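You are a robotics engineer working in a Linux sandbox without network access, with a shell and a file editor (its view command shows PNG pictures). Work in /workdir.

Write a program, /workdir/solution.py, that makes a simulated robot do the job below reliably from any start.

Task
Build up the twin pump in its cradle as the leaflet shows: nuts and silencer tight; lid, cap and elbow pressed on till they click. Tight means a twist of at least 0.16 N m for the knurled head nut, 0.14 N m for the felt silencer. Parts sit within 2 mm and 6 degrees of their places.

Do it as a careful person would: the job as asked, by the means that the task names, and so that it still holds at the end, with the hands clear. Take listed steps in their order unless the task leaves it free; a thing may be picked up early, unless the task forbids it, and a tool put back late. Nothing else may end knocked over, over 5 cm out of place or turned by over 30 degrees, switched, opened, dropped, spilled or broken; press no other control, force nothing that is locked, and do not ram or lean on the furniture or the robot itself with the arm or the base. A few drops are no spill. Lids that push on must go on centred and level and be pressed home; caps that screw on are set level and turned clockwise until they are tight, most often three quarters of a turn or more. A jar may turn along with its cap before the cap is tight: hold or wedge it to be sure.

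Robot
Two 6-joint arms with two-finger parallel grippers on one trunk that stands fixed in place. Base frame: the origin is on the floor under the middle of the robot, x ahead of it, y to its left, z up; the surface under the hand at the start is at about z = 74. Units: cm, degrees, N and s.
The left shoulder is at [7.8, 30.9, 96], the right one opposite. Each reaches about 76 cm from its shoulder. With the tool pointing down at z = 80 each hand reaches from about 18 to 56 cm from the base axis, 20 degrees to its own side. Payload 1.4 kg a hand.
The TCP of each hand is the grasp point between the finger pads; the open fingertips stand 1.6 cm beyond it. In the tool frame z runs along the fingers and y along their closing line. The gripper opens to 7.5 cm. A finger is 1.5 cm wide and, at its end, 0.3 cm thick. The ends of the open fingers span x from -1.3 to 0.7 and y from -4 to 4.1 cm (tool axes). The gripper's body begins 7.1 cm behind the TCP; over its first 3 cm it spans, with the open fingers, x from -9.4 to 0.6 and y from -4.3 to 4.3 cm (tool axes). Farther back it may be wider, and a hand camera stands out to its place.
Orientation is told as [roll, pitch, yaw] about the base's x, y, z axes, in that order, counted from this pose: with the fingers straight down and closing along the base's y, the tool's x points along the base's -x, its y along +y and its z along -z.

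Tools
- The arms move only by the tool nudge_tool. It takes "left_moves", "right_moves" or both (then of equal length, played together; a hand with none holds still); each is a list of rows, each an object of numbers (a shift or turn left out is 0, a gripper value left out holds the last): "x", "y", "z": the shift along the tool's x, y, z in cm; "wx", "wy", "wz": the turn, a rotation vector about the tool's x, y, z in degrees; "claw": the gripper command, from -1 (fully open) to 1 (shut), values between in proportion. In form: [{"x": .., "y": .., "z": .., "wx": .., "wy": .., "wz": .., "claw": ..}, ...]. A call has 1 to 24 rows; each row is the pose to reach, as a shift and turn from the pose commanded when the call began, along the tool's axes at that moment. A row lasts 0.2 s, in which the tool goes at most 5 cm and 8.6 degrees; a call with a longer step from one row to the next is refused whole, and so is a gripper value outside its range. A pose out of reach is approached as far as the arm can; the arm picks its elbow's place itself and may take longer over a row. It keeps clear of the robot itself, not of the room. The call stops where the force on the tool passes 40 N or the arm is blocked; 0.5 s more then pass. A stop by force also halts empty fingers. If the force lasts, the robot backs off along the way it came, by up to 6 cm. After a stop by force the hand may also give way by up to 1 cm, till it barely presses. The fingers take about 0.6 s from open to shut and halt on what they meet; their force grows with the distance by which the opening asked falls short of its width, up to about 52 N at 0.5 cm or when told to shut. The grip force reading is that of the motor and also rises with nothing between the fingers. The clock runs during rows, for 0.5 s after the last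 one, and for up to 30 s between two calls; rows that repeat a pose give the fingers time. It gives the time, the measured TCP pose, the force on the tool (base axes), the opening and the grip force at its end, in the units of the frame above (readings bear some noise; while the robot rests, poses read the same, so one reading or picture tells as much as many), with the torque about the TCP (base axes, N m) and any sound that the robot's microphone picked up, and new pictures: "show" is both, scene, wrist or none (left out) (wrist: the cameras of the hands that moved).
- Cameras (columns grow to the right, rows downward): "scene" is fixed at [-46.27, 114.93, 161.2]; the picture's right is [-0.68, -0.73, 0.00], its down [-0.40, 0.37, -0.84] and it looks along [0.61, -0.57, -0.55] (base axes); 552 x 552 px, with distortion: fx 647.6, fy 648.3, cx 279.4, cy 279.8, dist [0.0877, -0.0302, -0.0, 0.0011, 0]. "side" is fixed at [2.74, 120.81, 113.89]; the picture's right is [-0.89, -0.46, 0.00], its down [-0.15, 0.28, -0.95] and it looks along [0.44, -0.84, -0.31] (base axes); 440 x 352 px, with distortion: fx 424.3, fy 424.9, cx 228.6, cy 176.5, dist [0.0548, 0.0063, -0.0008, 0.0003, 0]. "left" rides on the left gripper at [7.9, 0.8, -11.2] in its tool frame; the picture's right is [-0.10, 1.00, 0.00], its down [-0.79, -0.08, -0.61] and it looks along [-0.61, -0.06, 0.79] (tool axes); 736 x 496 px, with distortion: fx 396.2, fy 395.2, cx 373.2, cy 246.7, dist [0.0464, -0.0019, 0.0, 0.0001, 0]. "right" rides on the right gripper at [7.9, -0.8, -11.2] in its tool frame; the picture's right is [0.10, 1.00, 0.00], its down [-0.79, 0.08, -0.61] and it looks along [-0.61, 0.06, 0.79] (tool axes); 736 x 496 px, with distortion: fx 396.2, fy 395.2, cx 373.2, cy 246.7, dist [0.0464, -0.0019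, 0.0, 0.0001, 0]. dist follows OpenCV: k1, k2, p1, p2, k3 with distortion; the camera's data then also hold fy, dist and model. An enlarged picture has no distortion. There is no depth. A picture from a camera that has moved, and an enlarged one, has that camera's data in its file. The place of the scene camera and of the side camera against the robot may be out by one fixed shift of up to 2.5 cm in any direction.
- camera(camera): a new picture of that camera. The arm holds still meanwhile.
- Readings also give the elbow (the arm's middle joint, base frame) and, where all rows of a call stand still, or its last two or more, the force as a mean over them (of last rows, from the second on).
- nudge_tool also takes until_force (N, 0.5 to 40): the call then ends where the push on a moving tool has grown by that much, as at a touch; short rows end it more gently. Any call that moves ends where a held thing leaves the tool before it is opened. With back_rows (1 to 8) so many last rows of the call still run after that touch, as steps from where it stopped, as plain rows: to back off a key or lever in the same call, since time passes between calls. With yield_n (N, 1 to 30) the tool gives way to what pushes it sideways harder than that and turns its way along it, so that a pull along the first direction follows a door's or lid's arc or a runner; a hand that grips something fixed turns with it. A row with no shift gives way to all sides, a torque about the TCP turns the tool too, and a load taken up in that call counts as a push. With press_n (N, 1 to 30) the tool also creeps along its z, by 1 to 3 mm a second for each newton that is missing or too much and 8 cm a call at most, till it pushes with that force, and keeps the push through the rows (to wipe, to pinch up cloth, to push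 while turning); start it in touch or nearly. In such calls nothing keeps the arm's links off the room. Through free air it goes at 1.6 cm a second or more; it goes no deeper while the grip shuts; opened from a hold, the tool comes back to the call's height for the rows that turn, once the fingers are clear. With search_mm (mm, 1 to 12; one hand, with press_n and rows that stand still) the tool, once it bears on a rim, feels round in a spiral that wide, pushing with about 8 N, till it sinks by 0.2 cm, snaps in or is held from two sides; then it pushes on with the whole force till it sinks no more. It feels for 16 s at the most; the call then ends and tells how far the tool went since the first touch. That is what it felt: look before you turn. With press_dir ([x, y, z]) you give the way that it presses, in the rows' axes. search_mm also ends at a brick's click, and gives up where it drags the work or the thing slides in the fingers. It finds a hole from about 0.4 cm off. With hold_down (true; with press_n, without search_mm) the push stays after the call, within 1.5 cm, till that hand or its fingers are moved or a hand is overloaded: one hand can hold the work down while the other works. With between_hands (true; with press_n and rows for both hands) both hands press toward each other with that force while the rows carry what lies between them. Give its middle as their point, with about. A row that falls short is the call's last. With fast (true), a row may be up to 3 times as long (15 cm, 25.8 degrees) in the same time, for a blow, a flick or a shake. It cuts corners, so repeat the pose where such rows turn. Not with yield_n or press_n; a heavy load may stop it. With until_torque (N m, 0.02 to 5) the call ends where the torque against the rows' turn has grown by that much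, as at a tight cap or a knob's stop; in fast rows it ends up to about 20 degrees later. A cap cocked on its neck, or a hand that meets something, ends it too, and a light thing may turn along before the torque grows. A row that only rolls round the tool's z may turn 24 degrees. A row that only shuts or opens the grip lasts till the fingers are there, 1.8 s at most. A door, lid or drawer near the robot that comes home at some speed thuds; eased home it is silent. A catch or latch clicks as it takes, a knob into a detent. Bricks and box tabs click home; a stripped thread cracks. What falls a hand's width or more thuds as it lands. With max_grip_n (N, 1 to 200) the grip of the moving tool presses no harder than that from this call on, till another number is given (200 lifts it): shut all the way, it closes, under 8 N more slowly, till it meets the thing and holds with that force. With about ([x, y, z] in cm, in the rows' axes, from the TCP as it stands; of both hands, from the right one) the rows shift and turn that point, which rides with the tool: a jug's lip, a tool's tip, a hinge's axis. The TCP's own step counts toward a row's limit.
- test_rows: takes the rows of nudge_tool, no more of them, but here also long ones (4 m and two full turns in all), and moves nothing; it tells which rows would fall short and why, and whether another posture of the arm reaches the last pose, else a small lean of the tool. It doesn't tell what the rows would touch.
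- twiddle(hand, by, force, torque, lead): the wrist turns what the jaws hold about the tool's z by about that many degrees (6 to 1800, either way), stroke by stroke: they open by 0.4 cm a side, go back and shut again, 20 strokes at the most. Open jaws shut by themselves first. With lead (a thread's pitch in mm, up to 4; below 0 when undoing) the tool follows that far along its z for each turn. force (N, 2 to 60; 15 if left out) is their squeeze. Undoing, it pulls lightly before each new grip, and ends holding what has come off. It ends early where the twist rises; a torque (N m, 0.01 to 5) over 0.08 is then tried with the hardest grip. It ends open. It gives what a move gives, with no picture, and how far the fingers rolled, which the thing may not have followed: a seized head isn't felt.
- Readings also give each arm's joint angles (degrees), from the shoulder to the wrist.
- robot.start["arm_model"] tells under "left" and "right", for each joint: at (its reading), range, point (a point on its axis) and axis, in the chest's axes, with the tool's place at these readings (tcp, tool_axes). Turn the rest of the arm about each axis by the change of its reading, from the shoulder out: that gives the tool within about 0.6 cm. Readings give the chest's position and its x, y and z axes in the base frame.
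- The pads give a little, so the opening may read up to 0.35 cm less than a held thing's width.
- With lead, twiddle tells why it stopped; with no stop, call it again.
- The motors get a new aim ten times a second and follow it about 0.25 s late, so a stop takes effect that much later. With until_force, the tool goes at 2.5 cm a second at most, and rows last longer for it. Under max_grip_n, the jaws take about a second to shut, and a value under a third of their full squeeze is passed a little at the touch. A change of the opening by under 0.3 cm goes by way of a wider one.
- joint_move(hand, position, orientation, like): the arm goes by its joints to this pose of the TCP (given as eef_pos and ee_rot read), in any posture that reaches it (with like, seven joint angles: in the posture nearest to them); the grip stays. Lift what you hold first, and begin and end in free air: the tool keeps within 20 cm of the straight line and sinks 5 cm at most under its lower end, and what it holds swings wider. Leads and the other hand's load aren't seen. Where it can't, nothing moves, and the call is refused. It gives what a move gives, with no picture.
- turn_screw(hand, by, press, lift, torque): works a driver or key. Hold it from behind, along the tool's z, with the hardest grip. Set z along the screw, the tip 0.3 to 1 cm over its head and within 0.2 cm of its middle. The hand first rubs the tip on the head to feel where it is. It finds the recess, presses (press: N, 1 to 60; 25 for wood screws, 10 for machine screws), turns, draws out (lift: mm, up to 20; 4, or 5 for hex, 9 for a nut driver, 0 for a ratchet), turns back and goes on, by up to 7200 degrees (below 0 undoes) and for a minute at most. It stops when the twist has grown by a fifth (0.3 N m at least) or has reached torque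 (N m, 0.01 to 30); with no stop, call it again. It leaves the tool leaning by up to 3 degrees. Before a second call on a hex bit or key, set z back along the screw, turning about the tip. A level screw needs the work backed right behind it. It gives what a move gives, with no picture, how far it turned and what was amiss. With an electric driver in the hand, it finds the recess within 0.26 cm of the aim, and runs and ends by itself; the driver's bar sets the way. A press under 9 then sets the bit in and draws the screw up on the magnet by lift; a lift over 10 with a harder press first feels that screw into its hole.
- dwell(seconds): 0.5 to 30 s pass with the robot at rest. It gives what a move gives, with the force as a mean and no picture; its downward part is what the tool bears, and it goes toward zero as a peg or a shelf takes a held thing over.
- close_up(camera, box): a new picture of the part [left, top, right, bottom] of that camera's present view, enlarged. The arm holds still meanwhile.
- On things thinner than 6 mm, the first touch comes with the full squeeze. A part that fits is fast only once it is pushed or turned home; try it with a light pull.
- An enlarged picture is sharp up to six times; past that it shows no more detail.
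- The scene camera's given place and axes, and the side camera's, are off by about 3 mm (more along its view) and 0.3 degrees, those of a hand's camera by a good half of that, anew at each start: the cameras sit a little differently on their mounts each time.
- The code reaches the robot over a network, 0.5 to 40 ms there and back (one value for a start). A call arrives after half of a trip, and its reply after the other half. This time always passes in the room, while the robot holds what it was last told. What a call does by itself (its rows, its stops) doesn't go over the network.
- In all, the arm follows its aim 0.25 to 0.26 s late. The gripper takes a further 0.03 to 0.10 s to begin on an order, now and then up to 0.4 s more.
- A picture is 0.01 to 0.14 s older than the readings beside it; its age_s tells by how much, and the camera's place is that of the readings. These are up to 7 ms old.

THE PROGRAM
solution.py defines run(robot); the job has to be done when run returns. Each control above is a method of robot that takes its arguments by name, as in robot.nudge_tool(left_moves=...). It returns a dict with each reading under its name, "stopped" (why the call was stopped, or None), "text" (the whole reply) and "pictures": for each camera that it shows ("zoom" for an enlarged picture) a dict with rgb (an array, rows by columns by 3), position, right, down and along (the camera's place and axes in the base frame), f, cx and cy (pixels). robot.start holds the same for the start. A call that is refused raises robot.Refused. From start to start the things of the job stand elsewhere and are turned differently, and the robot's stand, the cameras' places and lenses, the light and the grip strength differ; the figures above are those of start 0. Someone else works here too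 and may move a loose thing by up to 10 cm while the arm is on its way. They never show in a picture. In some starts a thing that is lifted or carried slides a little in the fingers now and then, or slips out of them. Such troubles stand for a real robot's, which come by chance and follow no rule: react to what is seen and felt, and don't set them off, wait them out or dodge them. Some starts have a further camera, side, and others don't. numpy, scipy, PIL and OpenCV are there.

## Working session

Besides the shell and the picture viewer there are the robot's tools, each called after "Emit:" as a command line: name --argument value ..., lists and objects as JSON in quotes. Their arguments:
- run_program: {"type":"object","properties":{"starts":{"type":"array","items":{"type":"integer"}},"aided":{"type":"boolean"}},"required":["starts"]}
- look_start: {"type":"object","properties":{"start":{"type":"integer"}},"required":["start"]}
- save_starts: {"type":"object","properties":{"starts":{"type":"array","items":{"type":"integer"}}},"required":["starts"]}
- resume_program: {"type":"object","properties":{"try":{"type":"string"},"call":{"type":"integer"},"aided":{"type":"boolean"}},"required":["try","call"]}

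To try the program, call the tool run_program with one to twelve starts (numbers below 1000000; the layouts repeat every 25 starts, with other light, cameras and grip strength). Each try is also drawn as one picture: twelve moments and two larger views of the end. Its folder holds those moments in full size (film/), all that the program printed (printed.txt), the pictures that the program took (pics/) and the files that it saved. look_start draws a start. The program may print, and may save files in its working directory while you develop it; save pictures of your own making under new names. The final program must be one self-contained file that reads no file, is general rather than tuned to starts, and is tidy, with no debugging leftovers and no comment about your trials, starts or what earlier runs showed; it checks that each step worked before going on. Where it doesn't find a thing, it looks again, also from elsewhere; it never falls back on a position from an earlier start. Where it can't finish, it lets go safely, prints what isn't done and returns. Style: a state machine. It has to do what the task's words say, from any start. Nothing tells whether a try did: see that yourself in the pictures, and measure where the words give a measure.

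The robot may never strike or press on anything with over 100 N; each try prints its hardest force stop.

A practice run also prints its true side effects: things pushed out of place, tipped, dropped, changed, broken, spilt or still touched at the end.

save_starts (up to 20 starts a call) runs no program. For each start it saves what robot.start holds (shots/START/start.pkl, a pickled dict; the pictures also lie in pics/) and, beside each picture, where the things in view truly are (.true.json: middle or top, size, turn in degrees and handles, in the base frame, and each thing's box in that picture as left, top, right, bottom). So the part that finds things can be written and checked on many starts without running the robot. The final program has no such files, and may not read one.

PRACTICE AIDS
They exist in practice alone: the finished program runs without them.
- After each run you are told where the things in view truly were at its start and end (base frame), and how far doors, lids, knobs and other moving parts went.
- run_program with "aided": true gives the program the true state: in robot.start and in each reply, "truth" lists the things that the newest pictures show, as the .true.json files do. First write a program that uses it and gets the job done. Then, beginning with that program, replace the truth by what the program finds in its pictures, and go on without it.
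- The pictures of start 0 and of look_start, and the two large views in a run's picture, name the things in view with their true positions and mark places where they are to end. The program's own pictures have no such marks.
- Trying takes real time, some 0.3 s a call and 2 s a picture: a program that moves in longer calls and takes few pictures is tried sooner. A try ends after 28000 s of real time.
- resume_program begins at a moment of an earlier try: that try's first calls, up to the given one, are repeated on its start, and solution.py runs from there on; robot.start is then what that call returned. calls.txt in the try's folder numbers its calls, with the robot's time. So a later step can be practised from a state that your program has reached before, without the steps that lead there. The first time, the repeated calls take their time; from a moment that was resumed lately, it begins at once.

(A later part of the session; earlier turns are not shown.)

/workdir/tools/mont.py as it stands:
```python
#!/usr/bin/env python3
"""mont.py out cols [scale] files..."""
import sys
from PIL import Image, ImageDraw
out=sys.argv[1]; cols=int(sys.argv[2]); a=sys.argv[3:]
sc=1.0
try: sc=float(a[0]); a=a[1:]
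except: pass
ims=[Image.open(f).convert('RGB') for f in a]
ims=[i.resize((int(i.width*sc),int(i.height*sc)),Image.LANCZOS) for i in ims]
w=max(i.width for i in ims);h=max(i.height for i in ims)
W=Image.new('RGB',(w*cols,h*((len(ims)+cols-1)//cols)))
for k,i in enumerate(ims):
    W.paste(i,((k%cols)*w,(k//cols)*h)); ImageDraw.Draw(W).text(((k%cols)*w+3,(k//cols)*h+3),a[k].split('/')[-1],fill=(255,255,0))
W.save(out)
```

```bash
cd /workdir; cat src/f_bench.py src/g_hand.py
```

```text
# ---------------------------------------------------------------- what stands on the table

def upright_poses(places, yaws, z):
    """Level poses at each of the places with each of the yaws."""
    poses = np.array([pose([0, 0, z], yaw=yaw) for yaw in yaws])[None].repeat(len(places), 0)
    poses[..., :2, 3] = np.asarray(places)[:, None, :2]
    return poses.reshape(-1, 4, 4)


class Bench:
    """What is known of the table: the pump with its fitted parts, the loose parts and the furniture."""

    NEAR_EDGE = 16.5
    BARE_PUMP = pump_shape()
    TRUNK = Shape().prism(outline(24.5, 87, 0, (4.2, 0)), 79.3, 86.2)

    def __init__(self, gauge):
        self.gauge = gauge
        self.loose, self.fitted, self.fixtures = [], [], []
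        self.leaflets = self.votes = None

    # -- the pump and the furniture

    def find_pump(self, view, camera):
        """Looks for the cradle anywhere on the table. Returns the fit of the pump, or None."""
        poses = inverse(camera) @ upright_poses(np.mgrid[25:70, -60:60].reshape(2, -1).T, [0], TABLE)
        match, shown = CRADLE_PAINT.match(view, poses)
        best = np.argmax(match * (shown > 0.6))
        fit = Fit(view, self.BARE_PUMP, poses[best], spread([1.5, 1.5, 1.0], [1.0, 1.0, 3.0])).run()
        return fit if match[best] > 0.55 and fit.score > 0.55 else None

    def place_pump(self, where):
        self.gauge.place_pump(pose([*where[:2, 3], TABLE], yaw=yaw_of(where)))
        places = np.mgrid[16:32:1.0, -48:49:1.5].reshape(2, -1).T + where[:2, 3]
        self.leaflets = upright_poses(places, range(-12, 13, 3), TABLE)
        self.votes = np.zeros(len(self.leaflets))

    def note_leaflet(self, view, camera, cover):
        """Adds up, for each place where the leaflet may stand, how well its rim fits this picture."""
        hidden = self.mask(view, camera, Shape().add(cover, camera), 25.0)
        inward = unit(np.clip(LEAFLET_RIM, [0.6, -20, 2], [14.3, 20, 26]) - LEAFLET_RIM)
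        poses = inverse(camera) @ self.leaflets
        for points, gain, loss in ((LEAFLET_RIM + 0.9 * inward, 1, 1), (LEAFLET_RIM - 1.1 * inward, -1, 0)):
            seen = points @ poses[:, :3, :3].transpose(0, 2, 1) + poses[:, None, :3, 3]
            pixels = view.project(seen)
            cells = pixels.clip(0, view.size - 1).astype(int)
            shown = view.holds(pixels) & (seen[..., 2] > 5) & ~hidden[cells[..., 1], cells[..., 0]]
            paper = view.colour("paper", pixels)
            self.votes += (shown * (gain * paper - loss * (1 - paper))).sum(1)

    def furniture(self):
        """The robot's trunk, the wall, the rails at the table's ends and the leaflet."""
        shape = Shape().add(self.TRUNK)
        if self.leaflets is None:
            return shape
        x, y = self.gauge.pump[:2, 3]
        shape.prism(outline(4, 300, 0, (x + 49, y)), TABLE, 200)
        for end in (y - 66, y + 67):
            shape.prism(outline(80, 6, 0, (x + 12, end)), TABLE, TABLE + 5)
            shape.prism(outline(10, 8, 0, (x + 45, end)), TABLE, 200)
        likely = self.leaflets[self.votes >= self.votes.max() - 3]
        corners = LEAFLET.solids[0].corners
        return shape.solid(np.concatenate([carry(where, corners) for where in likely[::len(likely) // 40 + 1]]))

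    def assembly(self, without=None):
        """The pump with the parts fitted so far, in its own frame."""
        shape = Shape().add(self.BARE_PUMP)
        for part in self.fitted:
            if part is not without:
                shape.add(part.kind.shape, part.pose)
        return shape

    def obstacles(self, without=None):
        shape = self.furniture()
        if self.leaflets is None:
            return shape.prism(outline(70, 200, 0, (55, 0)), TABLE, TABLE + 19)
        shape.add(self.assembly(without), self.gauge.pump, edges=False)
        for fixture, where in self.fixtures:
            shape.add(fixture, where, edges=False)
        for part in self.loose:
            if part is not without:
                shape.add(part.kind.shape, part.pose, edges=False)
        return shape

    def blinds(self):
        """What may hide loose parts."""
        return self.furniture().add(self.assembly(), self.gauge.pump, edges=False)

    def floor(self, spacing):
        """A grid over the table top that is within reach, and which of its points are free of furniture."""
        x, y = self.gauge.pump[:2, 3]
        grid = np.stack(np.meshgrid(np.arange(self.NEAR_EDGE + 1, x + 42, spacing), np.arange(y - 60, y + 61, spacing),
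                                    [TABLE], indexing="ij"), -1)[:, :, 0]
        reach = np.hypot(grid[..., 0] - 6, np.abs(grid[..., 1]) - 30)
        return grid, (reach < 79) & (np.abs(carry(inverse(self.gauge.pump), grid)[..., :2]) > [6.5, 11.3]).any(-1)

    # -- loose parts

    @staticmethod
    def mask(view, camera, blinds, depth=None):
        """The pixels at which something stands before the table."""
        columns, rows = np.meshgrid(*(np.arange(0, count, 4) + 1.5 for count in view.size))
        rays = view.rays(np.c_[columns.ravel(), rows.ravel()]) @ camera[:3, :3].T
        if depth is None:
            depth = ((camera[2, 3] - TABLE - 0.1) / np.maximum(-rays[:, 2], 0.2))[:, None]
        hidden = blinds.hides(camera[:3, 3], camera[:3, 3] + rays * depth, 0.12).reshape(columns.shape)
        return cv2.dilate(hidden.astype(np.uint8), np.ones((2, 2))).repeat(4, 0).repeat(4, 1) > 0

    @staticmethod
    def well_seen(lens, camera, points, far=55.0):
        """Which of these points lie in the picture, near enough and steeply enough below the camera."""
        seen = carry(inverse(camera), points)
        distance = np.linalg.norm(seen, axis=-1)
        steep = camera[2, 3] - points[..., 2] > np.minimum(0.012 * distance, 0.55) * distance
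        return (seen[..., 2] > 4) & lens.holds(lens.project(seen)) & (distance < far) & steep

    def candidates(self, view, camera, hidden, kind, rest):
        """Poses at which the colours of this kind show, the best first."""
        spacing = 0.3 if kind.radius < 3 else 0.45
        grid, free = self.floor(spacing)
        colour, probes, _ = kind.paint.groups[0]
        tops = grid + UP * (rest + probes[0, :, 2].mean())
        free &= self.well_seen(view, camera, tops)
        pixels = view.project(carry(inverse(camera), tops[free]))
        cells = pixels.astype(int)
        coloured = np.zeros(free.shape, np.uint8)
        coloured[free] = (view.colour(colour, pixels) > 0.5) & ~hidden[cells[:, 1], cells[:, 0]]
        away = cv2.distanceTransform(1 - coloured, cv2.DIST_L2, 3) * spacing
        hollow = kind in (SLEEVE, GASKET)
        poses = upright_poses(grid[free & (away < (2.6 if hollow else 0.5))], range(0, kind.period or 1, 15), TABLE + rest)
        match, shown = kind.paint.match(view, inverse(camera) @ poses, hidden)
        match *= (shown > 0.65) * (0.9 + 0.1 * shown)
        order = np.argsort(-match)[:(match > 0.72).sum()]
        return poses[order]

    def scan(self, view, camera, cover, kinds):
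        """Brings the list of loose parts up to date with a picture, looking for parts of these kinds."""
        hidden = self.mask(view, camera, self.blinds().add(cover, camera))
        eye, found, explained = camera[:3, 3], [], Shape()
        for part in self.loose:
            if part.kind not in kinds:
                explained.add(part.body(), part.pose, edges=False)
        for kind, rest in [(kind, rest) for kind in KINDS if kind in kinds for rest in kind.rests]:
            poses = self.candidates(view, camera, hidden, kind, rest)
            for _ in range(6):
                rays = poses[:, :3, 3] + UP * kind.height - eye
                poses = poses[~explained.hides(eye, eye + rays * (TABLE - eye[2]) / rays[:, 2:], 0.2)]
                if not len(poses):
                    break
                for part in self.identify(view, camera, cover, hidden, Part(kind, poses[0], rest)):
                    found.append(part)
                    explained.add(part.body(), part.pose, edges=False)
                poses = poses[np.linalg.norm(poses[:, :2, 3] - poses[0, :2, 3], axis=1) > 0.6 * kind.radius + 0.6]
        for part in list(self.loose):
            if part not in found and self.should_show(view, camera, hidden, part):
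                self.loose.remove(part)
        ranked = sorted(dict.fromkeys(found + self.loose), key=lambda part: -part.rank)
        self.loose = []
        for part in ranked:
            if all(norm((part.place - other.place)[:2]) > 0.55 * max(part.kind.radius, other.kind.radius) + 0.7
                   for other in self.loose):
                self.loose.append(part)

    def identify(self, view, camera, cover, hidden, part):
        """The part that truly lies near this supposed one, in a list; the list is empty if there is none."""
        kind, distance = part.kind, norm(part.place - camera[:3, 3])
        worth = 1 / (1 + (distance / 70) ** 2)
        for known in self.loose:
            turned = abs(wrap(yaw_of(known.pose) - yaw_of(part.pose), kind.period)) if kind.period else 0
            if known.kind is kind and norm(known.place - part.place) < 1.0 and turned < 15 and known.rank > 0.8 * worth:
                return [known]
        doubt = spread([0.35, 0.35, 0.12], [0.5, 0.5, 8 if kind.period else 0.1])
        fit = Fit(view, kind.shape, inverse(camera) @ part.pose, doubt, cover).run(1, 400)
        match = kind.paint.match(view, fit.pose[None], hidden)[0][0]
        part.pose, part.rank = camera @ fit.pose, fit.score * match * worth
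        return [part] if fit.score > 0.62 and match > 0.75 else []

    def should_show(self, view, camera, hidden, part):
        """Tells whether nothing keeps this part from showing in the picture, and yet its colours don't."""
        corners = carry(part.pose, part.kind.hull)
        others = Shape()
        for other in self.loose:
            if other is not part:
                others.add(other.kind.shape, other.pose, edges=False)
        if not self.well_seen(view, camera, corners, 45).all() or others.hides(camera[:3, 3], corners, 0.5).any():
            return False
        near = upright_poses(part.place[:2] + np.mgrid[-1:1.1:0.25, -1:1.1:0.25].reshape(2, -1).T,
                             [yaw_of(part.pose)], part.place[2])
        match, shown = part.kind.paint.match(view, inverse(camera) @ near, hidden)
        return shown.min() > 0.95 and match.max() < 0.6

    def note_fixtures(self):
        """The pipe's holder and the gaskets' stands stay where these parts were first seen."""
        for part in self.loose:
            if part.fixture:
                self.fixtures = [(shape, where) for shape, where in self.fixtures if norm((where[:3, 3] - part.place)[:2]) > 4]
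                self.fixtures.append((part.fixture, shifted(part.level, -part.rest * UP)))


# ---------------------------------------------------------------- looking and handling

class Trouble(Exception):
    """A step did not go as planned."""


def withdrawn(tools, straight, rise):
    """Tool poses lifted by `rise`: straight up for the first stretch, then also back along the fingers."""
    back = UP - tools[..., :3, 2]
    lifted = np.array(tools)
    lifted[..., :3, 3] += min(rise, straight) * UP + max(rise - straight, 0) * back / back[..., 2:]
    return lifted


class Hand(Arm):
    """An arm at work on the bench."""

    CLEAR = 8.5

    def __init__(self, robot, side, bench):
        super().__init__(robot, side, bench.gauge)
        self.bench, self.other = bench, None
        self.lens = View(robot.start["pictures"][side])
        self.part = self.grasp = self.hold = None
        self.random = np.random.default_rng(0)

    # -- getting about

    def bulk(self):
        """The room that this arm takes up."""
        centres = np.r_[carry(self.tool, hand_balls(self.side, self.width)[0]), self.chain.forward(self.joints)[0][2:]]
        shape = Shape().solid((centres[:, None] + 4.5 * np.r_[np.eye(3), -np.eye(3)]).reshape(-1, 3))
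        return shape.prism(circle(7, self.chain.foot[:2], 8), 86, 125)

    def obstacles(self, without=None):
        return self.bench.obstacles(without).add(self.other.bulk())

    def travel(self, joints, width=None):
        """Goes to a posture by a clear way."""
        load = carry(self.hold, self.part.kind.bulk) if self.part else None
        path = Space(self, self.obstacles(), max(self.width, width or 0), load).route(self.joints, joints)
        if path is None:
            raise Trouble("no clear way")
        if not self.follow(path, 3.0 if self.part else 4.0, width):
            raise Trouble("the arm was stopped on its way")
        if self.astray:
            self.regain()

    def slide(self, goal, pace=1.5, **options):
        if not self.glide(goal, pace, **options):
            raise Trouble("the hand met something")

    def park(self):
        sign = self.chain.sign
        joints = self.joints_for(pose([22, -52 * sign, 102], leaning(-50 * sign, 5)))
        if np.abs(joints - self.joints).max() > 8:
            self.travel(joints)

    def rate(self, tools, width, obstacles, straight, rise, need=0.3):
        """The cost of working at each of these poses and of leaving it upward; infinite if that can't be done."""
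        costs, space = np.zeros(len(tools)), Space(self, obstacles, width)
        heights = np.linspace(0, rise, int(rise / 2.2) + 2)
        postures = [self.joints_for(withdrawn(tools, straight, height)) for height in heights]
        slack = np.min([self.slack(joints) for joints in postures], 0)
        costs += np.where(slack > 2, 0.1 * np.maximum(12 - slack, 0) + 0.003 * np.abs(postures[0][:, 5]), np.inf)
        narrowest = np.full(len(tools), 1.2)
        for joints in postures:
            alive = np.flatnonzero(np.isfinite(costs) & (narrowest > need))
            if len(alive):
                narrowest[alive] = np.minimum(narrowest[alive], space.gaps(joints[alive], 1.2, graze=2.0))
        return np.where(narrowest > need, costs + 2 * (1.2 - narrowest), np.inf)

    def outlooks(self, count=200):
        """Random postures high over the table."""
        draws = self.random.uniform([20, -80, 90, -10, -115], [62, 80, 112, 55, 115], (8 * count, 5))
        joints = self.joints_for(np.array([
            pose(self.chain.foot * [1, 1, 0] + far * level_dir(swing) + z * UP, leaning(swing, tilt) @ turn([0, 0, roll]))
            for far, swing, z, tilt, roll in draws]))
        joints = joints[self.slack(joints) > 6]
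        gaps, heights = Space(self, self.obstacles(), self.OPEN).room(joints, 4.0)
        return joints[(gaps > 3.5) & (heights > 12)][:count]

    def sees(self, joints, points, blinds, far=52.0):
        """For each posture, how steeply the camera sees each point; 0 where it doesn't see it well."""
        cover, values = self.cover(), []
        for camera in self.true(joints) @ self.mount:
            seen = carry(inverse(camera), points)
            good = Bench.well_seen(self.lens, camera, points, far) & self.lens.holds(self.lens.project(seen), 35)
            good[good] = ~cover.hides(np.zeros(3), seen[good], 0.5) & ~blinds.hides(camera[:3, 3], points[good], 0.8)
            values.append(good * ((camera[2, 3] - points[:, 2]) / np.linalg.norm(seen, axis=1)) ** 2)
        return np.array(values)

    # -- looking

    def cover(self, load=True):
        """What the hand puts before its camera, in the camera's frame."""
        shape = Shape().add(hand_cover(self.width), inverse(self.mount))
        return shape.add(self.part.kind.shape, inverse(self.mount) @ self.hold) if self.part and load else shape

    def zoom(self, points, sharpness=55.0):
        return self.close_up(self.lens, carry(inverse(self.camera), points), sharpness)

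    def find_mount(self):
        """Finds how the camera sits on the hand, from the fingers at two openings."""
        doubt = adjoint(self.mount) @ spread(0.12, 0.25) @ adjoint(self.mount).T
        for width in (2.6, self.OPEN):
            self.grip(width, 3)
            fit = Fit(self.picture(), finger_shape(self.side, self.width), inverse(self.mount), doubt).run(2, 500)
            if fit.score > 0.4:
                self.mount, doubt = inverse(fit.pose), fit.left

    def sight(self, view, shape, where, own, cover, on_pump=False, keep=2, tries=800):
        """Fits a shape that should stand at `where`, give or take `own` and what the gauge leaves open."""
        rows = -adjoint(inverse(where) @ self.tool) @ self.sensitivity(self.links)
        if on_pump:
            rows[:, Gauge.PUMP] = adjoint(inverse(where) @ self.gauge.pump)
        doubt = rows @ self.gauge.doubt @ rows.T + own
        return Fit(view, shape, inverse(self.camera) @ where, doubt, cover).run(keep, tries), rows

    def trust(self, fit, rows):
        self.gauge.learn(rows, fit.doubt, fit.offset, fit.left)

    def see_pump(self, view, extra=None, keep=2, tries=800):
        """Sets the gauge by the pump in this picture. True if the pump showed well enough."""
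        cover = self.cover()
        if extra:
            cover.add(extra.kind.shape, inverse(self.camera) @ self.gauge.pump @ extra.pose)
        fit, rows = self.sight(view, self.bench.assembly(), self.gauge.pump, spread(0.01, 0.05), cover, True, keep, tries)
        if fit.score > 0.55 and fit.count > 90:
            self.trust(fit, rows)
            return True
        return False

    def see_part(self, part, doubt):
        """Measures a loose part anew from close by. True if it is there."""
        kind = part.kind
        view = self.zoom(carry(part.pose, kind.hull * [1 + 2 * doubt / kind.radius, 1 + 2 * doubt / kind.radius, 1]))
        cover = self.cover().add(self.bench.obstacles(part), inverse(self.camera))
        own = spread([doubt, doubt, 0.04], [0.25, 0.25, 8 * doubt if kind.period else 0.1])
        fit, rows = self.sight(view, kind.shape, part.level, own, cover)
        if fit.score < 0.55 or kind.paint.match(view, fit.pose[None], self.bench.mask(
                view, self.camera, self.bench.blinds().add(self.cover(), self.camera)))[0][0] < 0.6:
            return False
        self.trust(fit, rows)
        part.pose, part.rank = self.camera @ fit.pose, fit.score
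        return True

    def see_hold(self, view):
        """Measures how the part lies in the fingers. Raises Trouble if it isn't there."""
        kind, cover = self.part.kind, self.cover(load=False)
        if abs(self.width - self.grasp.width + 0.15) > 0.45:
            raise Trouble("the %s is not in the fingers" % kind.name)
        lever = adjoint(inverse(self.hold) @ pose([0, 0, 1.0]))
        best = None
        for shift, swing, tries in ((0.1, 1.5, 300), (0.5, 9.0, 1500)):
            doubt = lever @ spread([shift, 0.04, shift], [0.8, swing, 0.8]) @ lever.T
            fit = Fit(view, kind.shape, inverse(self.mount) @ self.hold, doubt, cover).run(2, tries)
            best = fit if best is None or fit.score > best.score + 0.05 else best
            if best.score > 0.75:
                break
        if best.score < 0.45:
            raise Trouble("the %s doesn't show in the fingers" % kind.name)
        self.hold = self.mount @ best.pose

    # -- handling loose parts

    def pick(self, part, grasp):
        """From above a part that has just been measured, takes it and lifts it clear."""
        kind, nip = part.kind, (0, 0, 1.0)
        straight = 1.5 if part.rest else 0.5
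        self.slide(withdrawn(grasp.tool(part.pose), straight, min(kind.height - kind.floor + 0.8, 4.0)), 2.0)
        if not self.see_part(part, 0.2):
            raise Trouble("the %s is no longer there" % kind.name)
        goal = grasp.tool(part.pose)
        self.slide(withdrawn(goal, straight, 0.5), 1.0)
        self.settle(shifted(goal, 0.3 * UP), nip, 0.08, 0.2, 1.5, 4)
        self.settle(goal, nip, 0.1, 0.08, 1.5, 3)
        hold = inverse(self.tool) @ part.pose
        self.grip(grasp.width + 0.5)
        self.grip(0.0)
        if abs(self.width - grasp.width + 0.15) > 0.4:
            self.grip(grasp.wide)
            self.leave(straight, self.CLEAR)
            raise Trouble("the fingers missed the %s" % kind.name)
        hold[1, :] = grasp.hold[1, :]
        self.part, self.grasp = part, grasp
        self.hold = pose(hold[:3, 3], Rotation.from_matrix(hold[:3, :3]).as_matrix())
        self.bench.loose.remove(part)
        self.leave(straight, self.CLEAR, 1.5)

    def leave(self, straight, rise, pace=2.0):
        """Lifts the hand clear."""
        tool = self.tool
        bend = withdrawn(tool, straight, straight)
        path = np.r_[self.line(tool, bend), self.line(bend, withdrawn(tool, straight, rise))]
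        self.follow(path[:max(np.argmax(np.r_[self.slack(path), -1] < 0), 1)], pace)

    def let_go(self, straight, rise):
        """Opens the fingers, gently at first, and lifts them off the part."""
        grasp, self.part = self.grasp, None
        self.grip(grasp.loose, 2)
        self.leave(straight, rise, 1.2)

    def put(self, where):
        """Sets the held part down on the table."""
        part, kind = self.part, self.part.kind
        self.travel(self.joints_for(withdrawn(where @ inverse(self.hold), 1.5, self.CLEAR)))
        self.slide(withdrawn(where @ inverse(self.hold), 1.5, 1.5), 2.0)
        self.see_hold(self.zoom(carry(self.tool @ self.hold, kind.hull)))
        goal = where @ inverse(self.hold)
        self.settle(shifted(goal, 0.6 * UP), self.hold[:3, 3], 0.3, 0.2, 0.8, 4)
        self.touch_down(goal)
        part.pose, part.rest = self.tool @ self.hold, 0.0
        part.pose = part.level
        self.bench.loose.append(part)
        self.grip(self.grasp.loose, 2)
        self.grip(self.grasp.wide)
        self.part = None
        self.leave(1.5, self.CLEAR)

    def sink(self, depth, rows=1):
        """Aims the tool lower by this much from where it is aimed. Returns how far it went."""
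        before, point = self.tool, self.hold[:3, 3] if self.part else (0, 0, 1.5)
        change = self.best_change(np.r_[-depth * UP, 0, 0, 0], point, np.array([0.05, 0.05, 0.05, 1.0, 1.0, 1.0]))
        way, lag = np.sign(change), self.aim - self.joints
        start = self.aim + np.where(way * (self.leads(way) - lag) > 0, self.leads(way) - lag, 0)
        self.send(self.short_rows([start + change * k / rows for k in range(1, rows + 1)]))
        return (carry(before, point) - carry(self.tool, point))[2]

    def touch_down(self, goal):
        """Lowers the tool in short steps till it rests on something near this pose."""
        short = 0.0
        for _ in range(12):
            height = (self.tool - goal)[2, 3]
            depth = np.clip(0.6 * height, 0.15, 0.4)
            short = max(short + depth - self.sink(depth) - 0.03, 0)
            if short > 0.2 and height < 0.6 or short > 0.6 or height < -0.7:
                return

    # -- fitting

    def line_up(self, seat, height):
        """Brings the held part exactly over its seat, by pictures of both."""
        kind = self.part.kind
        for _ in range(4):
            spot = self.gauge.pump @ seat
            self.settle(shifted(spot, height * UP) @ inverse(self.hold), self.hold[:3, 3], 0.05, 0.15, 0.8, 6)
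            before = inverse(self.gauge.pump) @ self.tool @ self.hold
            view = self.zoom(np.r_[carry(self.tool @ self.hold, kind.hull), carry(spot, kind.hull)], 42.0)
            self.see_hold(view)
            if not self.see_pump(view):
                self.see_pump(self.picture())
            after = inverse(self.gauge.pump) @ self.tool @ self.hold
            if np.linalg.norm(carry(after, kind.bulk[[0, -1]]) - carry(before, kind.bulk[[0, -1]]), axis=1).max() < 0.2:
                break
        self.settle(shifted(self.gauge.pump @ seat, height * UP) @ inverse(self.hold), self.hold[:3, 3], 0.05, 0.2, 0.8, 5)

    def over(self, seat):
        """How high the held part is over its seat."""
        return (self.tool @ self.hold - self.gauge.pump @ seat)[2, 3]

    def enter(self, seat, depth):
        """Lowers the held part till it is this near to its seat. False if it sticks on the way."""
        short = 0.0
        while self.over(seat) > depth:
            down = 0.25 if self.over(seat) > self.part.kind.lead - 0.6 else 0.5
            down = min(down, self.over(seat) - depth + 0.15)
            short = max(short + down - self.sink(down) - 0.04, 0)
            if short > 0.8 or self.reply["stopped"]:
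                return False
        return True

    def push(self, force, rows=6):
        """Presses straight down with this force."""
        down = -self.tool[2, :3]
        self.send([self.aim] * rows, press_n=force, press_dir=down.tolist())

    def twiddle(self, degrees, lead, torque):
        self.take(self.robot.twiddle(hand=self.side, by=degrees, force=25, torque=torque, lead=lead))
        self.aim, self.astray = self.joints.copy(), True
```

```bash
cd /workdir; cat src/h_job.py dev.py load.py; cat solution.py; tail -25 runs/014_start22/texts.txt
```

```text
# ---------------------------------------------------------------- the job

class Step:
    """One part of the leaflet and its seat in the pump's frame."""

    def __init__(self, kind, x, y, z, yaw=0.0):
        self.kind, self.seat = kind, pose([x, y, z], yaw=yaw)
        self.clear = max(kind.lead + 1.5, 19.5 - z if abs(y) > 3 else 0)


def leaflet_steps():
    steps = [Step(CAPACITOR, 6, 0, 7.4), Step(LID, -4.5, 0, 9.5), Step(CAP, 6, 0, 12.8)]
    for kind, z in ((SLEEVE, 10.7), (PLATE, 13.9), (REED, 14.88), (GASKET, 14.88)):
        steps += [Step(kind, 0, y, z) for y in BANKS]
    steps += [Step(BLACK_HEAD, 0, 6, 15.17), Step(SILVER_HEAD, 0, -6, 15.17, 180)]
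    steps += [Step(NUT, x, y, 17.36) for y in BANKS for x in STUDS]
    return steps + [Step(ELBOW, 0, -7.2, 16.63), Step(SILENCER, 0, 7.2, 16.66), Step(PIPE, 0, 0, 16.5)]


class Plan:
    """Which hand takes which part how, and where it brings it: to its seat or to a place on the table."""

    def __init__(self, cost, hand, part, grasp, target, to_seat):
        self.cost, self.hand, self.part, self.grasp, self.target, self.to_seat = cost, hand, part, grasp, target, to_seat


class Job:
    """The state machine. Each state is a method that returns the name of the next one."""

    ROUNDS = 14

    def __init__(self, robot):
        self.robot = robot
        self.bench = Bench(Gauge())
        self.hands = [Hand(robot, side, self.bench) for side in ("left", "right")]
        for hand, other in zip(self.hands, self.hands[::-1]):
            hand.other = other
        self.steps = leaflet_steps()
        self.fitter = self.plan = None
        self.rounds = 0
        self.state = "prepare"

    def run(self):
        while self.state:
            self.advance()

    def advance(self):
        try:
            self.state = getattr(self, self.state)()
        except (Trouble, self.robot.Refused) as trouble:
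            print("%s: %s" % (self.state, trouble))
            self.state = "recover"

    @property
    def step(self):
        return self.steps[0]

    def lacking(self):
        """The kinds of which fewer parts are known than are still needed."""
        needed, known = [step.kind for step in self.steps], [part.kind for part in self.bench.loose]
        return [kind for kind in KINDS if known.count(kind) < needed.count(kind)]

    def use(self, hand):
        hand.other.park()
        return hand

    # -- getting to know the bench

    def prepare(self):
        for hand in self.hands:
            hand.leave(0, max(100 - hand.tool[2, 3], 1))
            hand.park()
            hand.find_mount()
        return "find_pump"

    def find_pump(self):
        for camera in ("scene", "side"):
            for picture in (self.robot.start["pictures"].get(camera), None):
                if picture is None and camera not in self.robot.start["pictures"]:
                    continue
                view = View(picture or self.robot.camera(camera=camera)["pictures"][camera])
                fit = self.bench.find_pump(view, view.stated)
                if fit:
                    self.bench.place_pump(view.stated @ fit.pose)
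                    self.bench.note_leaflet(view, self.bench.gauge.pump @ inverse(fit.pose), Shape())
                    return "calibrate"
        raise Trouble("the pump is not in sight")

    def calibrate(self):
        """Learns each arm's errors by looking at the pump from several sides."""
        pump = self.bench.gauge.pump
        self.fitter = self.hands[0 if pump[1, 3] > 0 else 1]
        marks = carry(pump, np.r_[dots(11, (4, 8), (4, 3), (0, 0)), dots(18, (3.4, 6)), dots(1, (6, 11))])
        for hand in (self.fitter, self.fitter.other):
            postures = self.use(hand).outlooks(400)
            worth = np.sqrt(hand.sees(postures, marks, Shape(), 55.0)).sum(1)
            seen = 0
            for _ in range(7):
                joints = postures[np.argmax(worth)]
                worth *= 1 - np.exp(-(np.linalg.norm(postures - joints, axis=1) / 60) ** 2)
                hand.travel(joints)
                seen += hand.see_pump(hand.picture(), None, 4, 2500)
                if seen == 3:
                    break
            else:
                raise Trouble("the pump doesn't show to the %s hand" % hand.side)
        return "survey"

    def survey(self):
        self.search(KINDS)
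        self.bench.note_fixtures()
        return "choose"

    def search(self, kinds, near=None):
        """Looks over the table with both hands till no part of these kinds is lacking."""
        grid, free = self.bench.floor(2.0)
        cells = grid[free] + UP
        need = np.ones(len(cells)) if near is None else 0.02 + (np.linalg.norm(cells - near, axis=1) < 13)
        offers = {}
        for hand in self.hands:
            postures = hand.outlooks()
            offers[hand] = postures, hand.sees(postures, cells, self.bench.blinds())
        last = next((hand for hand in self.hands if hand is getattr(self.plan, "hand", None)), self.fitter.other)
        for _ in range(24):
            wanted = [kind for kind in self.lacking() if kind in kinds]
            if not wanted:
                return
            gains = {hand: offers[hand][1] @ need * (1 if hand is last else 0.5) for hand in self.hands}
            last = max(self.hands, key=lambda hand: gains[hand].max())
            joints, values = (offer[np.argmax(gains[last])] for offer in offers[last])
            need *= 1 - 0.95 * np.sqrt(values)
            self.use(last).travel(joints, Arm.OPEN)
            view = last.picture()
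            last.see_pump(view)
            self.bench.note_leaflet(view, last.camera, last.cover())
            self.bench.scan(view, last.camera, last.cover(), self.lacking())

    # -- planning

    def choose(self):
        if not self.steps:
            return "finish"
        self.rounds += 1
        if self.rounds > self.ROUNDS:
            return "give_up"
        kind = self.step.kind
        if not any(part.kind is kind for part in self.bench.loose):
            self.search([kind])
            return "choose"
        parts = [part for part in self.bench.loose if part.kind is kind]
        seatings = self.seatings()
        for planner in (self.direct_plans, self.staging_plans):
            plans = [plan for part in parts for plan in planner(part, seatings)]
            if plans:
                self.plan = min(plans, key=lambda plan: plan.cost)
                return "approach"
        raise Trouble("no way to take the %s" % kind.name)

    def seatings(self):
        """The grasps with which the fitter can seat the present part, each with its cost and the seat's pose."""
        kind, obstacles, found = self.step.kind, self.bench.obstacles(), []
        seats = kind.alike(self.step.seat)
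        for grasp in kind.grasps([0] if kind.upright else [0, 10, 20]):
            tools = withdrawn(grasp.tool(self.bench.gauge.pump @ seats), 1, 0.6)
            costs = self.fitter.rate(tools, grasp.loose, obstacles, 20, self.step.clear, 0.05)
            if np.isfinite(costs.min()):
                found.append((costs.min() + 0.04 * grasp.tilt, grasp, seats[np.argmin(costs)]))
        return found

    def pick_costs(self, hand, part, grasp, poses, obstacles):
        """For each pose of the part, the cost of the best way to reach it with this grasp, and that way."""
        ways = poses[:, None] @ part.kind.alike(np.eye(4))
        costs = hand.rate(grasp.tool(ways.reshape(-1, 4, 4)), grasp.wide, obstacles, 1.5, Hand.CLEAR).reshape(len(poses), -1)
        return costs.min(1), ways[np.arange(len(poses)), costs.argmin(1)]

    def direct_plans(self, part, seatings):
        obstacles = self.bench.obstacles(part)
        for cost, grasp, seat in seatings:
            costs, _ = self.pick_costs(self.fitter, part, grasp, part.level[None], obstacles)
            if np.isfinite(costs[0]):
                yield Plan(cost + costs[0], self.fitter, part, grasp, seat, True)

    def staging_plans(self, part, seatings):
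        """Plans that bring the part to where the fitter can take it as it needs to."""
        kind, obstacles, takes = part.kind, self.bench.obstacles(part), []
        for hand, grasp in itertools.product(self.hands, kind.grasps(range(0, 56, 5))):
            cost = self.pick_costs(hand, part, grasp, part.level[None], obstacles)[0][0]
            if np.isfinite(cost):
                takes.append((cost + 0.03 * grasp.tilt, hand, grasp))
        if not takes:
            return
        grid, free = self.bench.floor(2.0)
        spots = grid[free]
        room = obstacles.gaps(spots + 0.5 * UP, kind.radius, 4.0)
        for cost, hand, grasp in sorted(takes, key=lambda take: take[0])[:6]:
            far = [np.linalg.norm((spots - arm.chain.foot)[:, :2], axis=1) for arm in (self.fitter, hand)]
            worth = room - 0.2 * np.maximum(far[0] - 42, 0) - 0.2 * np.maximum(np.abs(far[1] - 36 - 0.35 * grasp.tilt) - 8, 0)
            best = np.argsort(-np.where(room > 1.0, worth, -99))[:25]
            poses = upright_poses(spots[best[room[best] > 1.0]], range(0, kind.period or 1, 20), TABLE)
            puts, ways = self.pick_costs(hand, part, grasp, poses, obstacles)
            poses, ways, puts = (values[np.isfinite(puts)] for values in (poses, ways, puts))
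            if len(poses):
                totals = puts + np.min([later + self.pick_costs(self.fitter, part, second, poses, obstacles)[0]
                                        for later, second, _ in seatings], 0)
                if np.isfinite(totals.min()):
                    yield Plan(cost + totals.min(), hand, part, grasp, ways[np.argmin(totals)], False)
                    return

    # -- moving parts

    def approach(self):
        plan, hand, part = self.plan, self.use(self.plan.hand), self.plan.part
        way = self.pick_costs(hand, part, plan.grasp, part.level[None], self.bench.obstacles(part))[1][0]
        part.pose = way
        hand.travel(hand.joints_for(withdrawn(plan.grasp.tool(way), 1.5, Hand.CLEAR)), plan.grasp.wide)
        if not hand.see_part(part, 0.6):
            self.bench.loose.remove(part)
            self.search([part.kind], part.place)
            return "choose"
        return "take"

    def take(self):
        self.plan.hand.pick(self.plan.part, self.plan.grasp)
        return "bring" if self.plan.to_seat else "stage"

    def stage(self):
        self.plan.hand.put(self.plan.target)
        return "choose"

    def bring(self):
        hand, seat = self.fitter, self.plan.target
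        hand.travel(hand.joints_for(shifted(self.bench.gauge.pump @ seat, self.step.clear * UP) @ inverse(hand.hold)))
        view = hand.picture()
        hand.see_hold(view)
        hand.see_pump(view)
        return "insert"

    def insert(self):
        hand, seat, kind = self.fitter, self.plan.target, self.step.kind
        for _ in range(4):
            hand.settle(shifted(self.bench.gauge.pump @ seat, hand.over(seat) * UP) @ inverse(hand.hold),
                        hand.hold[:3, 3], 0.12, 0.5, 1.5, 3)
            hand.slide(shifted(self.bench.gauge.pump @ seat, (kind.lead + 0.6) * UP) @ inverse(hand.hold), 1.0)
            hand.line_up(seat, kind.lead + 0.45)
            if hand.enter(seat, 0.6 if kind is GASKET else 0.0) or hand.over(seat) < max(kind.lead - 0.7, 0.3) or kind.fastening:
                return kind.fastening or "release"
            hand.leave(9, kind.lead + 1 - hand.over(seat), 0.8)
        raise Trouble("the %s doesn't go on" % kind.name)

    def click(self):
        hand = self.fitter
        clicks = hand.clicks
        for force in (10, 20, 30):
            hand.push(force)
            if hand.clicks > clicks:
                break
        return "release"

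    def screw(self):
        self.fitter.twiddle(1800, 1.0, 0.22)
        return "release"

    def release(self):
        hand = self.fitter
        self.plan.part.pose = inverse(self.bench.gauge.pump) @ hand.tool @ hand.hold
        hand.let_go(20, self.step.clear)
        return "check"

    def check(self):
        hand, part, seat = self.fitter, self.plan.part, self.plan.target
        hand.grip(min(self.plan.grasp.width + 3, Arm.OPEN))
        view = hand.zoom(carry(self.bench.gauge.pump @ seat, part.kind.hull), 36.0)
        part.pose = seat
        hand.see_pump(view, part)
        cover = hand.cover().add(self.bench.assembly(), inverse(hand.camera) @ self.bench.gauge.pump)
        fit, _ = hand.sight(view, part.kind.shape, self.bench.gauge.pump @ seat, spread([0.08, 0.08, 0.4], 1.5), cover, True)
        part.pose = inverse(self.bench.gauge.pump) @ hand.camera @ fit.pose
        self.bench.fitted.append(part)
        self.steps.pop(0)
        self.rounds = 0
        return "choose"

    def recover(self):
        return "give_up"

    def give_up(self):
        print("Not done: " + ", ".join(step.kind.name for step in self.steps))
        return None

    def finish(self):
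        for hand in self.hands:
            hand.park()
        return None


def run(robot):
    Job(robot).run()
"""dev wrapper: logs, checkpoints, overlays. solution.py = `from dev import *` + settings while developing"""
from load import *
import load, traceback, io
class Tap:
    def __init__(s,robot,count=0): s.r=robot; s.start=robot.start; s.Refused=robot.Refused; s.n=count; s.t=robot.start['time_s']; s.texts=open('texts.txt','w'); s.truth=None
    def __getattr__(s,name):
        def f(**kw):
            try: o=getattr(s.r,name)(**kw)
            finally: s.n+=1
            s.t=o.get('time_s',s.t)
            if name not in('camera','close_up'): s.texts.write('#%d %s %s\n%s\n'%(s.n,name,{k:(len(v) if 'moves' in k else v) for k,v in kw.items()},o['text'])); s.texts.flush()
            return o
        return f
TAP=[None]; LOG=[None]
def log(*a):
    LOG[0].write('%4d %6.1f '%(TAP[0].n,TAP[0].t)+' '.join(np.array2string(x,precision=2,suppress_small=True,max_line_width=200) if isinstance(x,np.ndarray) else '%.2f'%x if isinstance(x,float) else str(x) for x in a)+'\n'); LOG[0].flush()
class P(pickle.Pickler):
    def persistent_id(s,o):
        if isinstance(o,Tap): return 'robot'
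        if isinstance(o,Kind): return 'kind:'+o.name
        if o is load.HOLDER: return 'HOLDER'
        if o is load.STAND: return 'STAND'
class U(pickle.Unpickler):
    def persistent_load(s,i): return TAP[0] if i=='robot' else [k for k in KINDS if k.name==i[5:]][0] if i.startswith('kind') else getattr(load,i)
def wrapm(cls,name,after):
    old=getattr(cls,name)
    def new(s,*a,**k):
        r=old(s,*a,**k); after(s,r,*a,**k); return r
    setattr(cls,name,new)
NAMES={id(k.shape):k.name for k in KINDS}; QUIET=[0]
def fit_log(f,r,*a,**k):
    if QUIET[0] or not TAP[0]: return
    n=NAMES.get(id(f.shape),'pump' if len(f.shape.solids)>5 else 'other'); log('   fit',n,f.score,f.count,f.offset)
    os.makedirs('ov',exist_ok=True); cv2.imwrite('ov/%04d_%s.jpg'%(TAP[0].n,n.replace(' ','_')),overlay(f)[...,::-1],[1,85])
wrapm(Fit,'run',fit_log)
_scan=Bench.scan
def scan(s,*a):
    QUIET[0]=1
    try: _scan(s,*a)
    finally: QUIET[0]=0
    if TAP[0]: log('   scan',len(s.loose))
Bench.scan=scan
wrapm(Arm,'settle',lambda s,r,goal,point=(0,0,0),*a,**k: log('   settle',r,s.miss(goal,point)))
wrapm(Arm,'grip',lambda s,r,w,*a,**k: log('   grip',float(w),'->',s.width,r[s.side+'_finger_force']))
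def rel(s):
    if s.part is None: return (s.tool@[0,0,1.5,1])[:3]
    T=inverse(s.gauge.pump)@s.tool@s.hold; return np.r_[T[:3,3],turn_of(T@pose(yaw=-yaw_of(T)))[:2],yaw_of(T)]
wrapm(Hand,'sink',lambda s,r,d,*a: log('   sink',float(d),float(r),rel(s),s.force,s.clicks))
wrapm(Hand,'push',lambda s,r,f,*a: log('   push',f,rel(s),s.force,s.clicks))
wrapm(Hand,'twiddle',lambda s,r,*a: log('   twiddle',rel(s),s.reply['text'][:400]))
wrapm(Hand,'see_hold',lambda s,r,*a: log('   hold',step_of(inverse(s.grasp.hold)@s.hold)))
def describe(job):
    p=job.plan
    if job.state in('approach','drag') and p: return '%s %s at %s tilt %s cost %.1f -> %s'%(p.hand.side,p.part.kind.name,p.part.place[:2].round(1),p.grasp.tilt if p.grasp else '',p.cost,'seat' if p.to_seat is True else p.target[:2,3].round(1))
    return ''
def dev_run(robot,resume=None,setup=None,until=None):
    """resume=(try folder, call)"""
    TAP[0]=Tap(robot,resume[1] if resume else 0); LOG[0]=open('log.txt','w'); os.makedirs('ck',exist_ok=True)
    if resume:
        job=U(open('/workdir/runs/%s/ck/%d.pkl'%resume,'rb')).load()
    else: job=Job(TAP[0])
    if setup: setup(job)
    t0=time.process_time()
    while job.state and not (until and until(job)):
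        lens=[h.lens for h in job.hands]
        for h in job.hands: h.lens._slopes=h.lens._distances=h.lens._colours=None; h.lens.rgb=None; h.reply={k:v for k,v in h.reply.items() if k!='pictures'}
        P(open('ck/%d.pkl'%TAP[0].n,'wb')).dump(job)
        log(job.state.upper(),job.steps[0].kind.name if job.steps else '',describe(job),'cpu %.0f'%(time.process_time()-t0))
        n=len(job.bench.fitted)
        try: job.advance()
        except Exception: traceback.print_exc(); log(traceback.format_exc()); break
        if len(job.bench.fitted)>n: p=job.bench.fitted[-1]; log('FITTED',p.kind.name,np.r_[p.place,turn_of(p.pose@pose(yaw=-yaw_of(p.pose)))[:2],yaw_of(p.pose)])
    print('fitted',len(job.bench.fitted),'pump',job.bench.gauge.pump[:3,3] if job.bench.leaflets is not None else '')
    return job
"""dev: loads src modules into one namespace"""
import glob,os,pickle,sys,time,json
for _f in sorted(glob.glob('/workdir/src/*.py')):
    exec(compile(open(_f).read(),_f,'exec'),globals())
def overlay(fit,where=None,img=None,col=None,scale=1):
    where=fit.pose if where is None else where
    img=cv2.resize(fit.view.rgb,None,fx=scale,fy=scale,interpolation=cv2.INTER_CUBIC) if img is None else img
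    P,T=fit.visible(where)
    if len(P):
        px,n,_=fit.linearise(where,P,T); pl,w=fit.view.peaks(px,n,5,fit.shape.contrast); ok=(w*np.exp(-.5*(pl/1.2)**2)).max(1)>0.25
        for p,o in zip(px,ok):
            cv2.circle(img,tuple(int(round(((v+.5)*scale-.5)*8)) for v in p),9,col or ((0,255,255) if o else (255,0,255)),-1,cv2.LINE_AA,3)
    return img
def sheet(imgs,out,cols=2,scale=1.0,labels=None):
    imgs=[cv2.resize(i,None,fx=scale,fy=scale,interpolation=cv2.INTER_AREA) for i in imgs]
    h=max(i.shape[0] for i in imgs); w=max(i.shape[1] for i in imgs)
    W=np.zeros((h*((len(imgs)+cols-1)//cols),w*cols,3),np.uint8)
    for k,i in enumerate(imgs):
        y,x=(k//cols)*h,(k%cols)*w; W[y:y+i.shape[0],x:x+i.shape[1]]=i
        if labels: cv2.putText(W,str(labels[k]),(x+3,y+14),0,.45,(255,255,0),1,cv2.LINE_AA)
    cv2.imwrite(out,W[...,::-1])
np.set_printoptions(precision=2,suppress=True,linewidth=170)
import sys; sys.path[:0]=['/workdir/scratch','/workdir']
from dev import *
def run(robot): dev_run(robot,until=lambda j:len(j.bench.fitted)>=5)
left joints allow a turn about the tool's z of: [120.0, -120.0]
chest position: [0.0, 0.02, 95.99]
chest axes: [[1.0, 0.0, 0.0], [0.0, 1.0, 0.0], [0.0, 0.0, 1.0]]
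#69 nudge_tool {'left_moves': 17}
time_s: 141.6
left_eef_pos: [20.57, 53.9, 87.73]
left_ee_rot: [1.1, -3.2, 57.0]
left_wrist_force: [0.5, 0.5, -0.6]
left_ft_torque: [0.02, -0.01, -0.01]
left_width: 0.0
left_finger_force: 44.0
left_joint angles: [-57.9, 12.6, 0.0, 114.0, 50.2, 91.1, -0.9]
left_elbow: [9.99, 36.57, 121.72]
right_eef_pos: [21.38, -51.49, 102.58]
right_ee_rot: [1.0, -2.9, -50.1]
right_wrist_force: [0.0, -0.5, 0.2]
right_ft_torque: [0.0, 0.0, 0.02]
right_width: 7.5
right_finger_force: 0.1
right_joint angles: [-54.5, 6.2, 0.0, 87.2, 83.8, 88.7, -4.4]
right_elbow: [8.88, -33.99, 122.11]
left joints allow a turn about the tool's z of: [120.0, -120.0]
chest position: [0.0, 0.02, 95.99]
chest axes: [[1.0, 0.0, 0.0], [0.0, 1.0, 0.0], [0.0, 0.0, 1.0]]
stopped in row 1 (left hand): the held thing left the tool; the commanded pose is now the measured one
```

```bash
cd /workdir; grep -E "^#|left_eef_pos|left_width|left_finger_force|left_wrist_force|stopped|sound|heard" runs/014_start22/texts.txt | tail -48; ls runs/014_start22 runs/014_start22/ov runs/014_start22/film runs/014_start22/ck; cat runs/014_start22/calls.txt | tail -12
```

```text
left_width: 4.48
left_finger_force: 0.1
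#60 nudge_tool {'left_moves': 4}
left_eef_pos: [20.19, 53.87, 82.7]
left_wrist_force: [0.7, 0.2, 2.2]
left_width: 4.48
left_finger_force: 0.1
#62 nudge_tool {'left_moves': 4}
left_eef_pos: [20.16, 53.78, 79.57]
left_wrist_force: [-0.8, -0.2, 2.1]
left_width: 4.48
left_finger_force: 0.0
#63 nudge_tool {'left_moves': 1}
left_eef_pos: [19.97, 53.53, 78.96]
left_wrist_force: [-1.8, -2.4, 3.3]
left_width: 4.48
left_finger_force: 0.0
#64 nudge_tool {'left_moves': 1}
left_eef_pos: [20.04, 53.66, 79.05]
left_wrist_force: [1.1, 2.3, -2.1]
left_width: 4.48
left_finger_force: 0.1
#65 nudge_tool {'left_moves': 1}
left_eef_pos: [20.03, 53.82, 79.21]
left_wrist_force: [2.5, 3.5, -1.6]
left_width: 4.48
left_finger_force: 0.1
#66 nudge_tool {'left_moves': 1}
left_eef_pos: [20.14, 54.02, 79.32]
left_wrist_force: [3.0, 3.5, -2.3]
left_width: 3.45
left_finger_force: 0.0
#67 nudge_tool {'left_moves': 1}
left_eef_pos: [20.16, 53.99, 79.31]
left_wrist_force: [0.9, 0.0, -0.1]
left_width: 2.84
left_finger_force: 58.0
#68 nudge_tool {'left_moves': 7}
left_eef_pos: [20.45, 53.7, 87.71]
left_wrist_force: [-1.0, -0.8, -3.8]
left_width: 0.0
left_finger_force: 44.7
#69 nudge_tool {'left_moves': 17}
left_eef_pos: [20.57, 53.9, 87.73]
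left_wrist_force: [0.5, 0.5, -0.6]
left_width: 0.0
left_finger_force: 44.0
stopped in row 1 (left hand): the held thing left the tool; the commanded pose is now the measured one
runs/014_start22:
calls.txt
ck
film
film.png
log.txt
ov
pics
printed.txt
solution.py
texts.txt

runs/014_start22/ck:
0.pkl
14.pkl
28.pkl
56.pkl
59.pkl
68.pkl
69.pkl

runs/014_start22/film:
00_0s.png
01_12s.png
02_20s.png
03_33s.png
04_47s.png
05_59s.png
06_75s.png
07_83s.png
08_100s.png
09_119s.png
10_130s.png
11_142s.png

runs/014_start22/ov:
0005_other.jpg
0007_other.jpg
0012_other.jpg
0014_other.jpg
0014_pump.jpg
0016_pump.jpg
0018_pump.jpg
0020_pump.jpg
0024_pump.jpg
0026_pump.jpg
0028_pump.jpg
0030_pump.jpg
0033_pump.jpg
0037_pump.jpg
0039_pump.jpg
0041_pump.jpg
0043_pump.jpg
0046_pump.jpg
0048_pump.jpg
0050_pump.jpg
0054_pump.jpg
0056_pump.jpg
0059_capacitor.jpg
0061_capacitor.jpg
58 131.3 s nudge_tool
59 131.3 s close_up
60 133.0 s nudge_tool
61 133.0 s close_up
62 134.7 s nudge_tool
63 135.4 s nudge_tool
64 136.1 s nudge_tool
65 136.8 s nudge_tool
66 137.8 s nudge_tool
67 138.7 s nudge_tool
68 140.6 s nudge_tool
69 141.6 s nudge_tool
```

```bash
cd /workdir; ./py tools/mont.py /tmp/m.png 2 1.0 runs/014_start22/ov/0059_capacitor.jpg runs/014_start22/ov/0061_capacitor.jpg runs/014_start22/film/10_130s.png runs/014_start22/film/11_142s.png; cat runs/014_start22/printed.txt | head; sed -n 1,40p runs/014_start22/texts.txt
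```

```text
bring: the arm was stopped on its way
Not done: capacitor, lid, cap, sleeve, sleeve, valve plate, valve plate, reed valve, reed valve, gasket, gasket, black head, silver head, nut, nut, nut, nut, elbow, silencer, pipe
fitted 0 pump [37.3  26.37 74.19]
#1 nudge_tool {'left_moves': 2}
time_s: 1.1
left_eef_pos: [27.24, 32.77, 102.08]
left_ee_rot: [0.4, -0.3, -0.7]
left_wrist_force: [-4.4, -0.6, -4.0]
left_ft_torque: [-0.03, -0.04, -0.04]
left_width: 7.5
left_finger_force: 0.1
left_joint angles: [-5.8, -2.8, 0.0, 97.9, 84.5, 90.4, -6.5]
left_elbow: [6.9, 30.27, 122.43]
right_eef_pos: [39.45, -29.72, 88.54]
right_ee_rot: [0.6, 0.4, 0.7]
right_wrist_force: [-0.2, 0.0, 0.0]
right_ft_torque: [0.04, 0.02, -0.02]
right_width: 7.51
right_finger_force: 0.0
right_joint angles: [0.3, 26.6, 0.0, 93.5, 60.3, 89.4, -0.4]
right_elbow: [19.81, -29.78, 119.56]
left joints allow a turn about the tool's z of: [120.0, -130.0]
chest position: [0.0, 0.02, 95.99]
chest axes: [[1.0, 0.0, 0.0], [0.0, 1.0, 0.0], [0.0, 0.0, 1.0]]
#2 nudge_tool {'left_moves': 9}
time_s: 3.4
left_eef_pos: [22.05, 52.08, 102.06]
left_ee_rot: [0.0, -5.4, 50.1]
left_wrist_force: [1.2, 0.0, 1.6]
left_ft_torque: [-0.08, 0.14, -0.02]
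left_width: 7.5
left_finger_force: 0.1
left_joint angles: [-53.6, 5.4, 0.0, 88.9, 80.2, 89.7, -3.5]
left_elbow: [8.65, 33.57, 122.52]
right_eef_pos: [39.45, -29.72, 88.54]
right_ee_rot: [0.6, 0.4, 0.7]
right_wrist_force: [-0.1, -0.6, -0.8]
right_ft_torque: [-0.02, 0.01, 0.0]
right_width: 7.51
right_finger_force: 0.2
right_joint angles: [0.3, 26.6, 0.0, 93.5, 60.3, 89.4, -0.4]
right_elbow: [19.81, -29.78, 119.56]
left joints allow a turn about the tool's z of: [120.0, -130.0]
```

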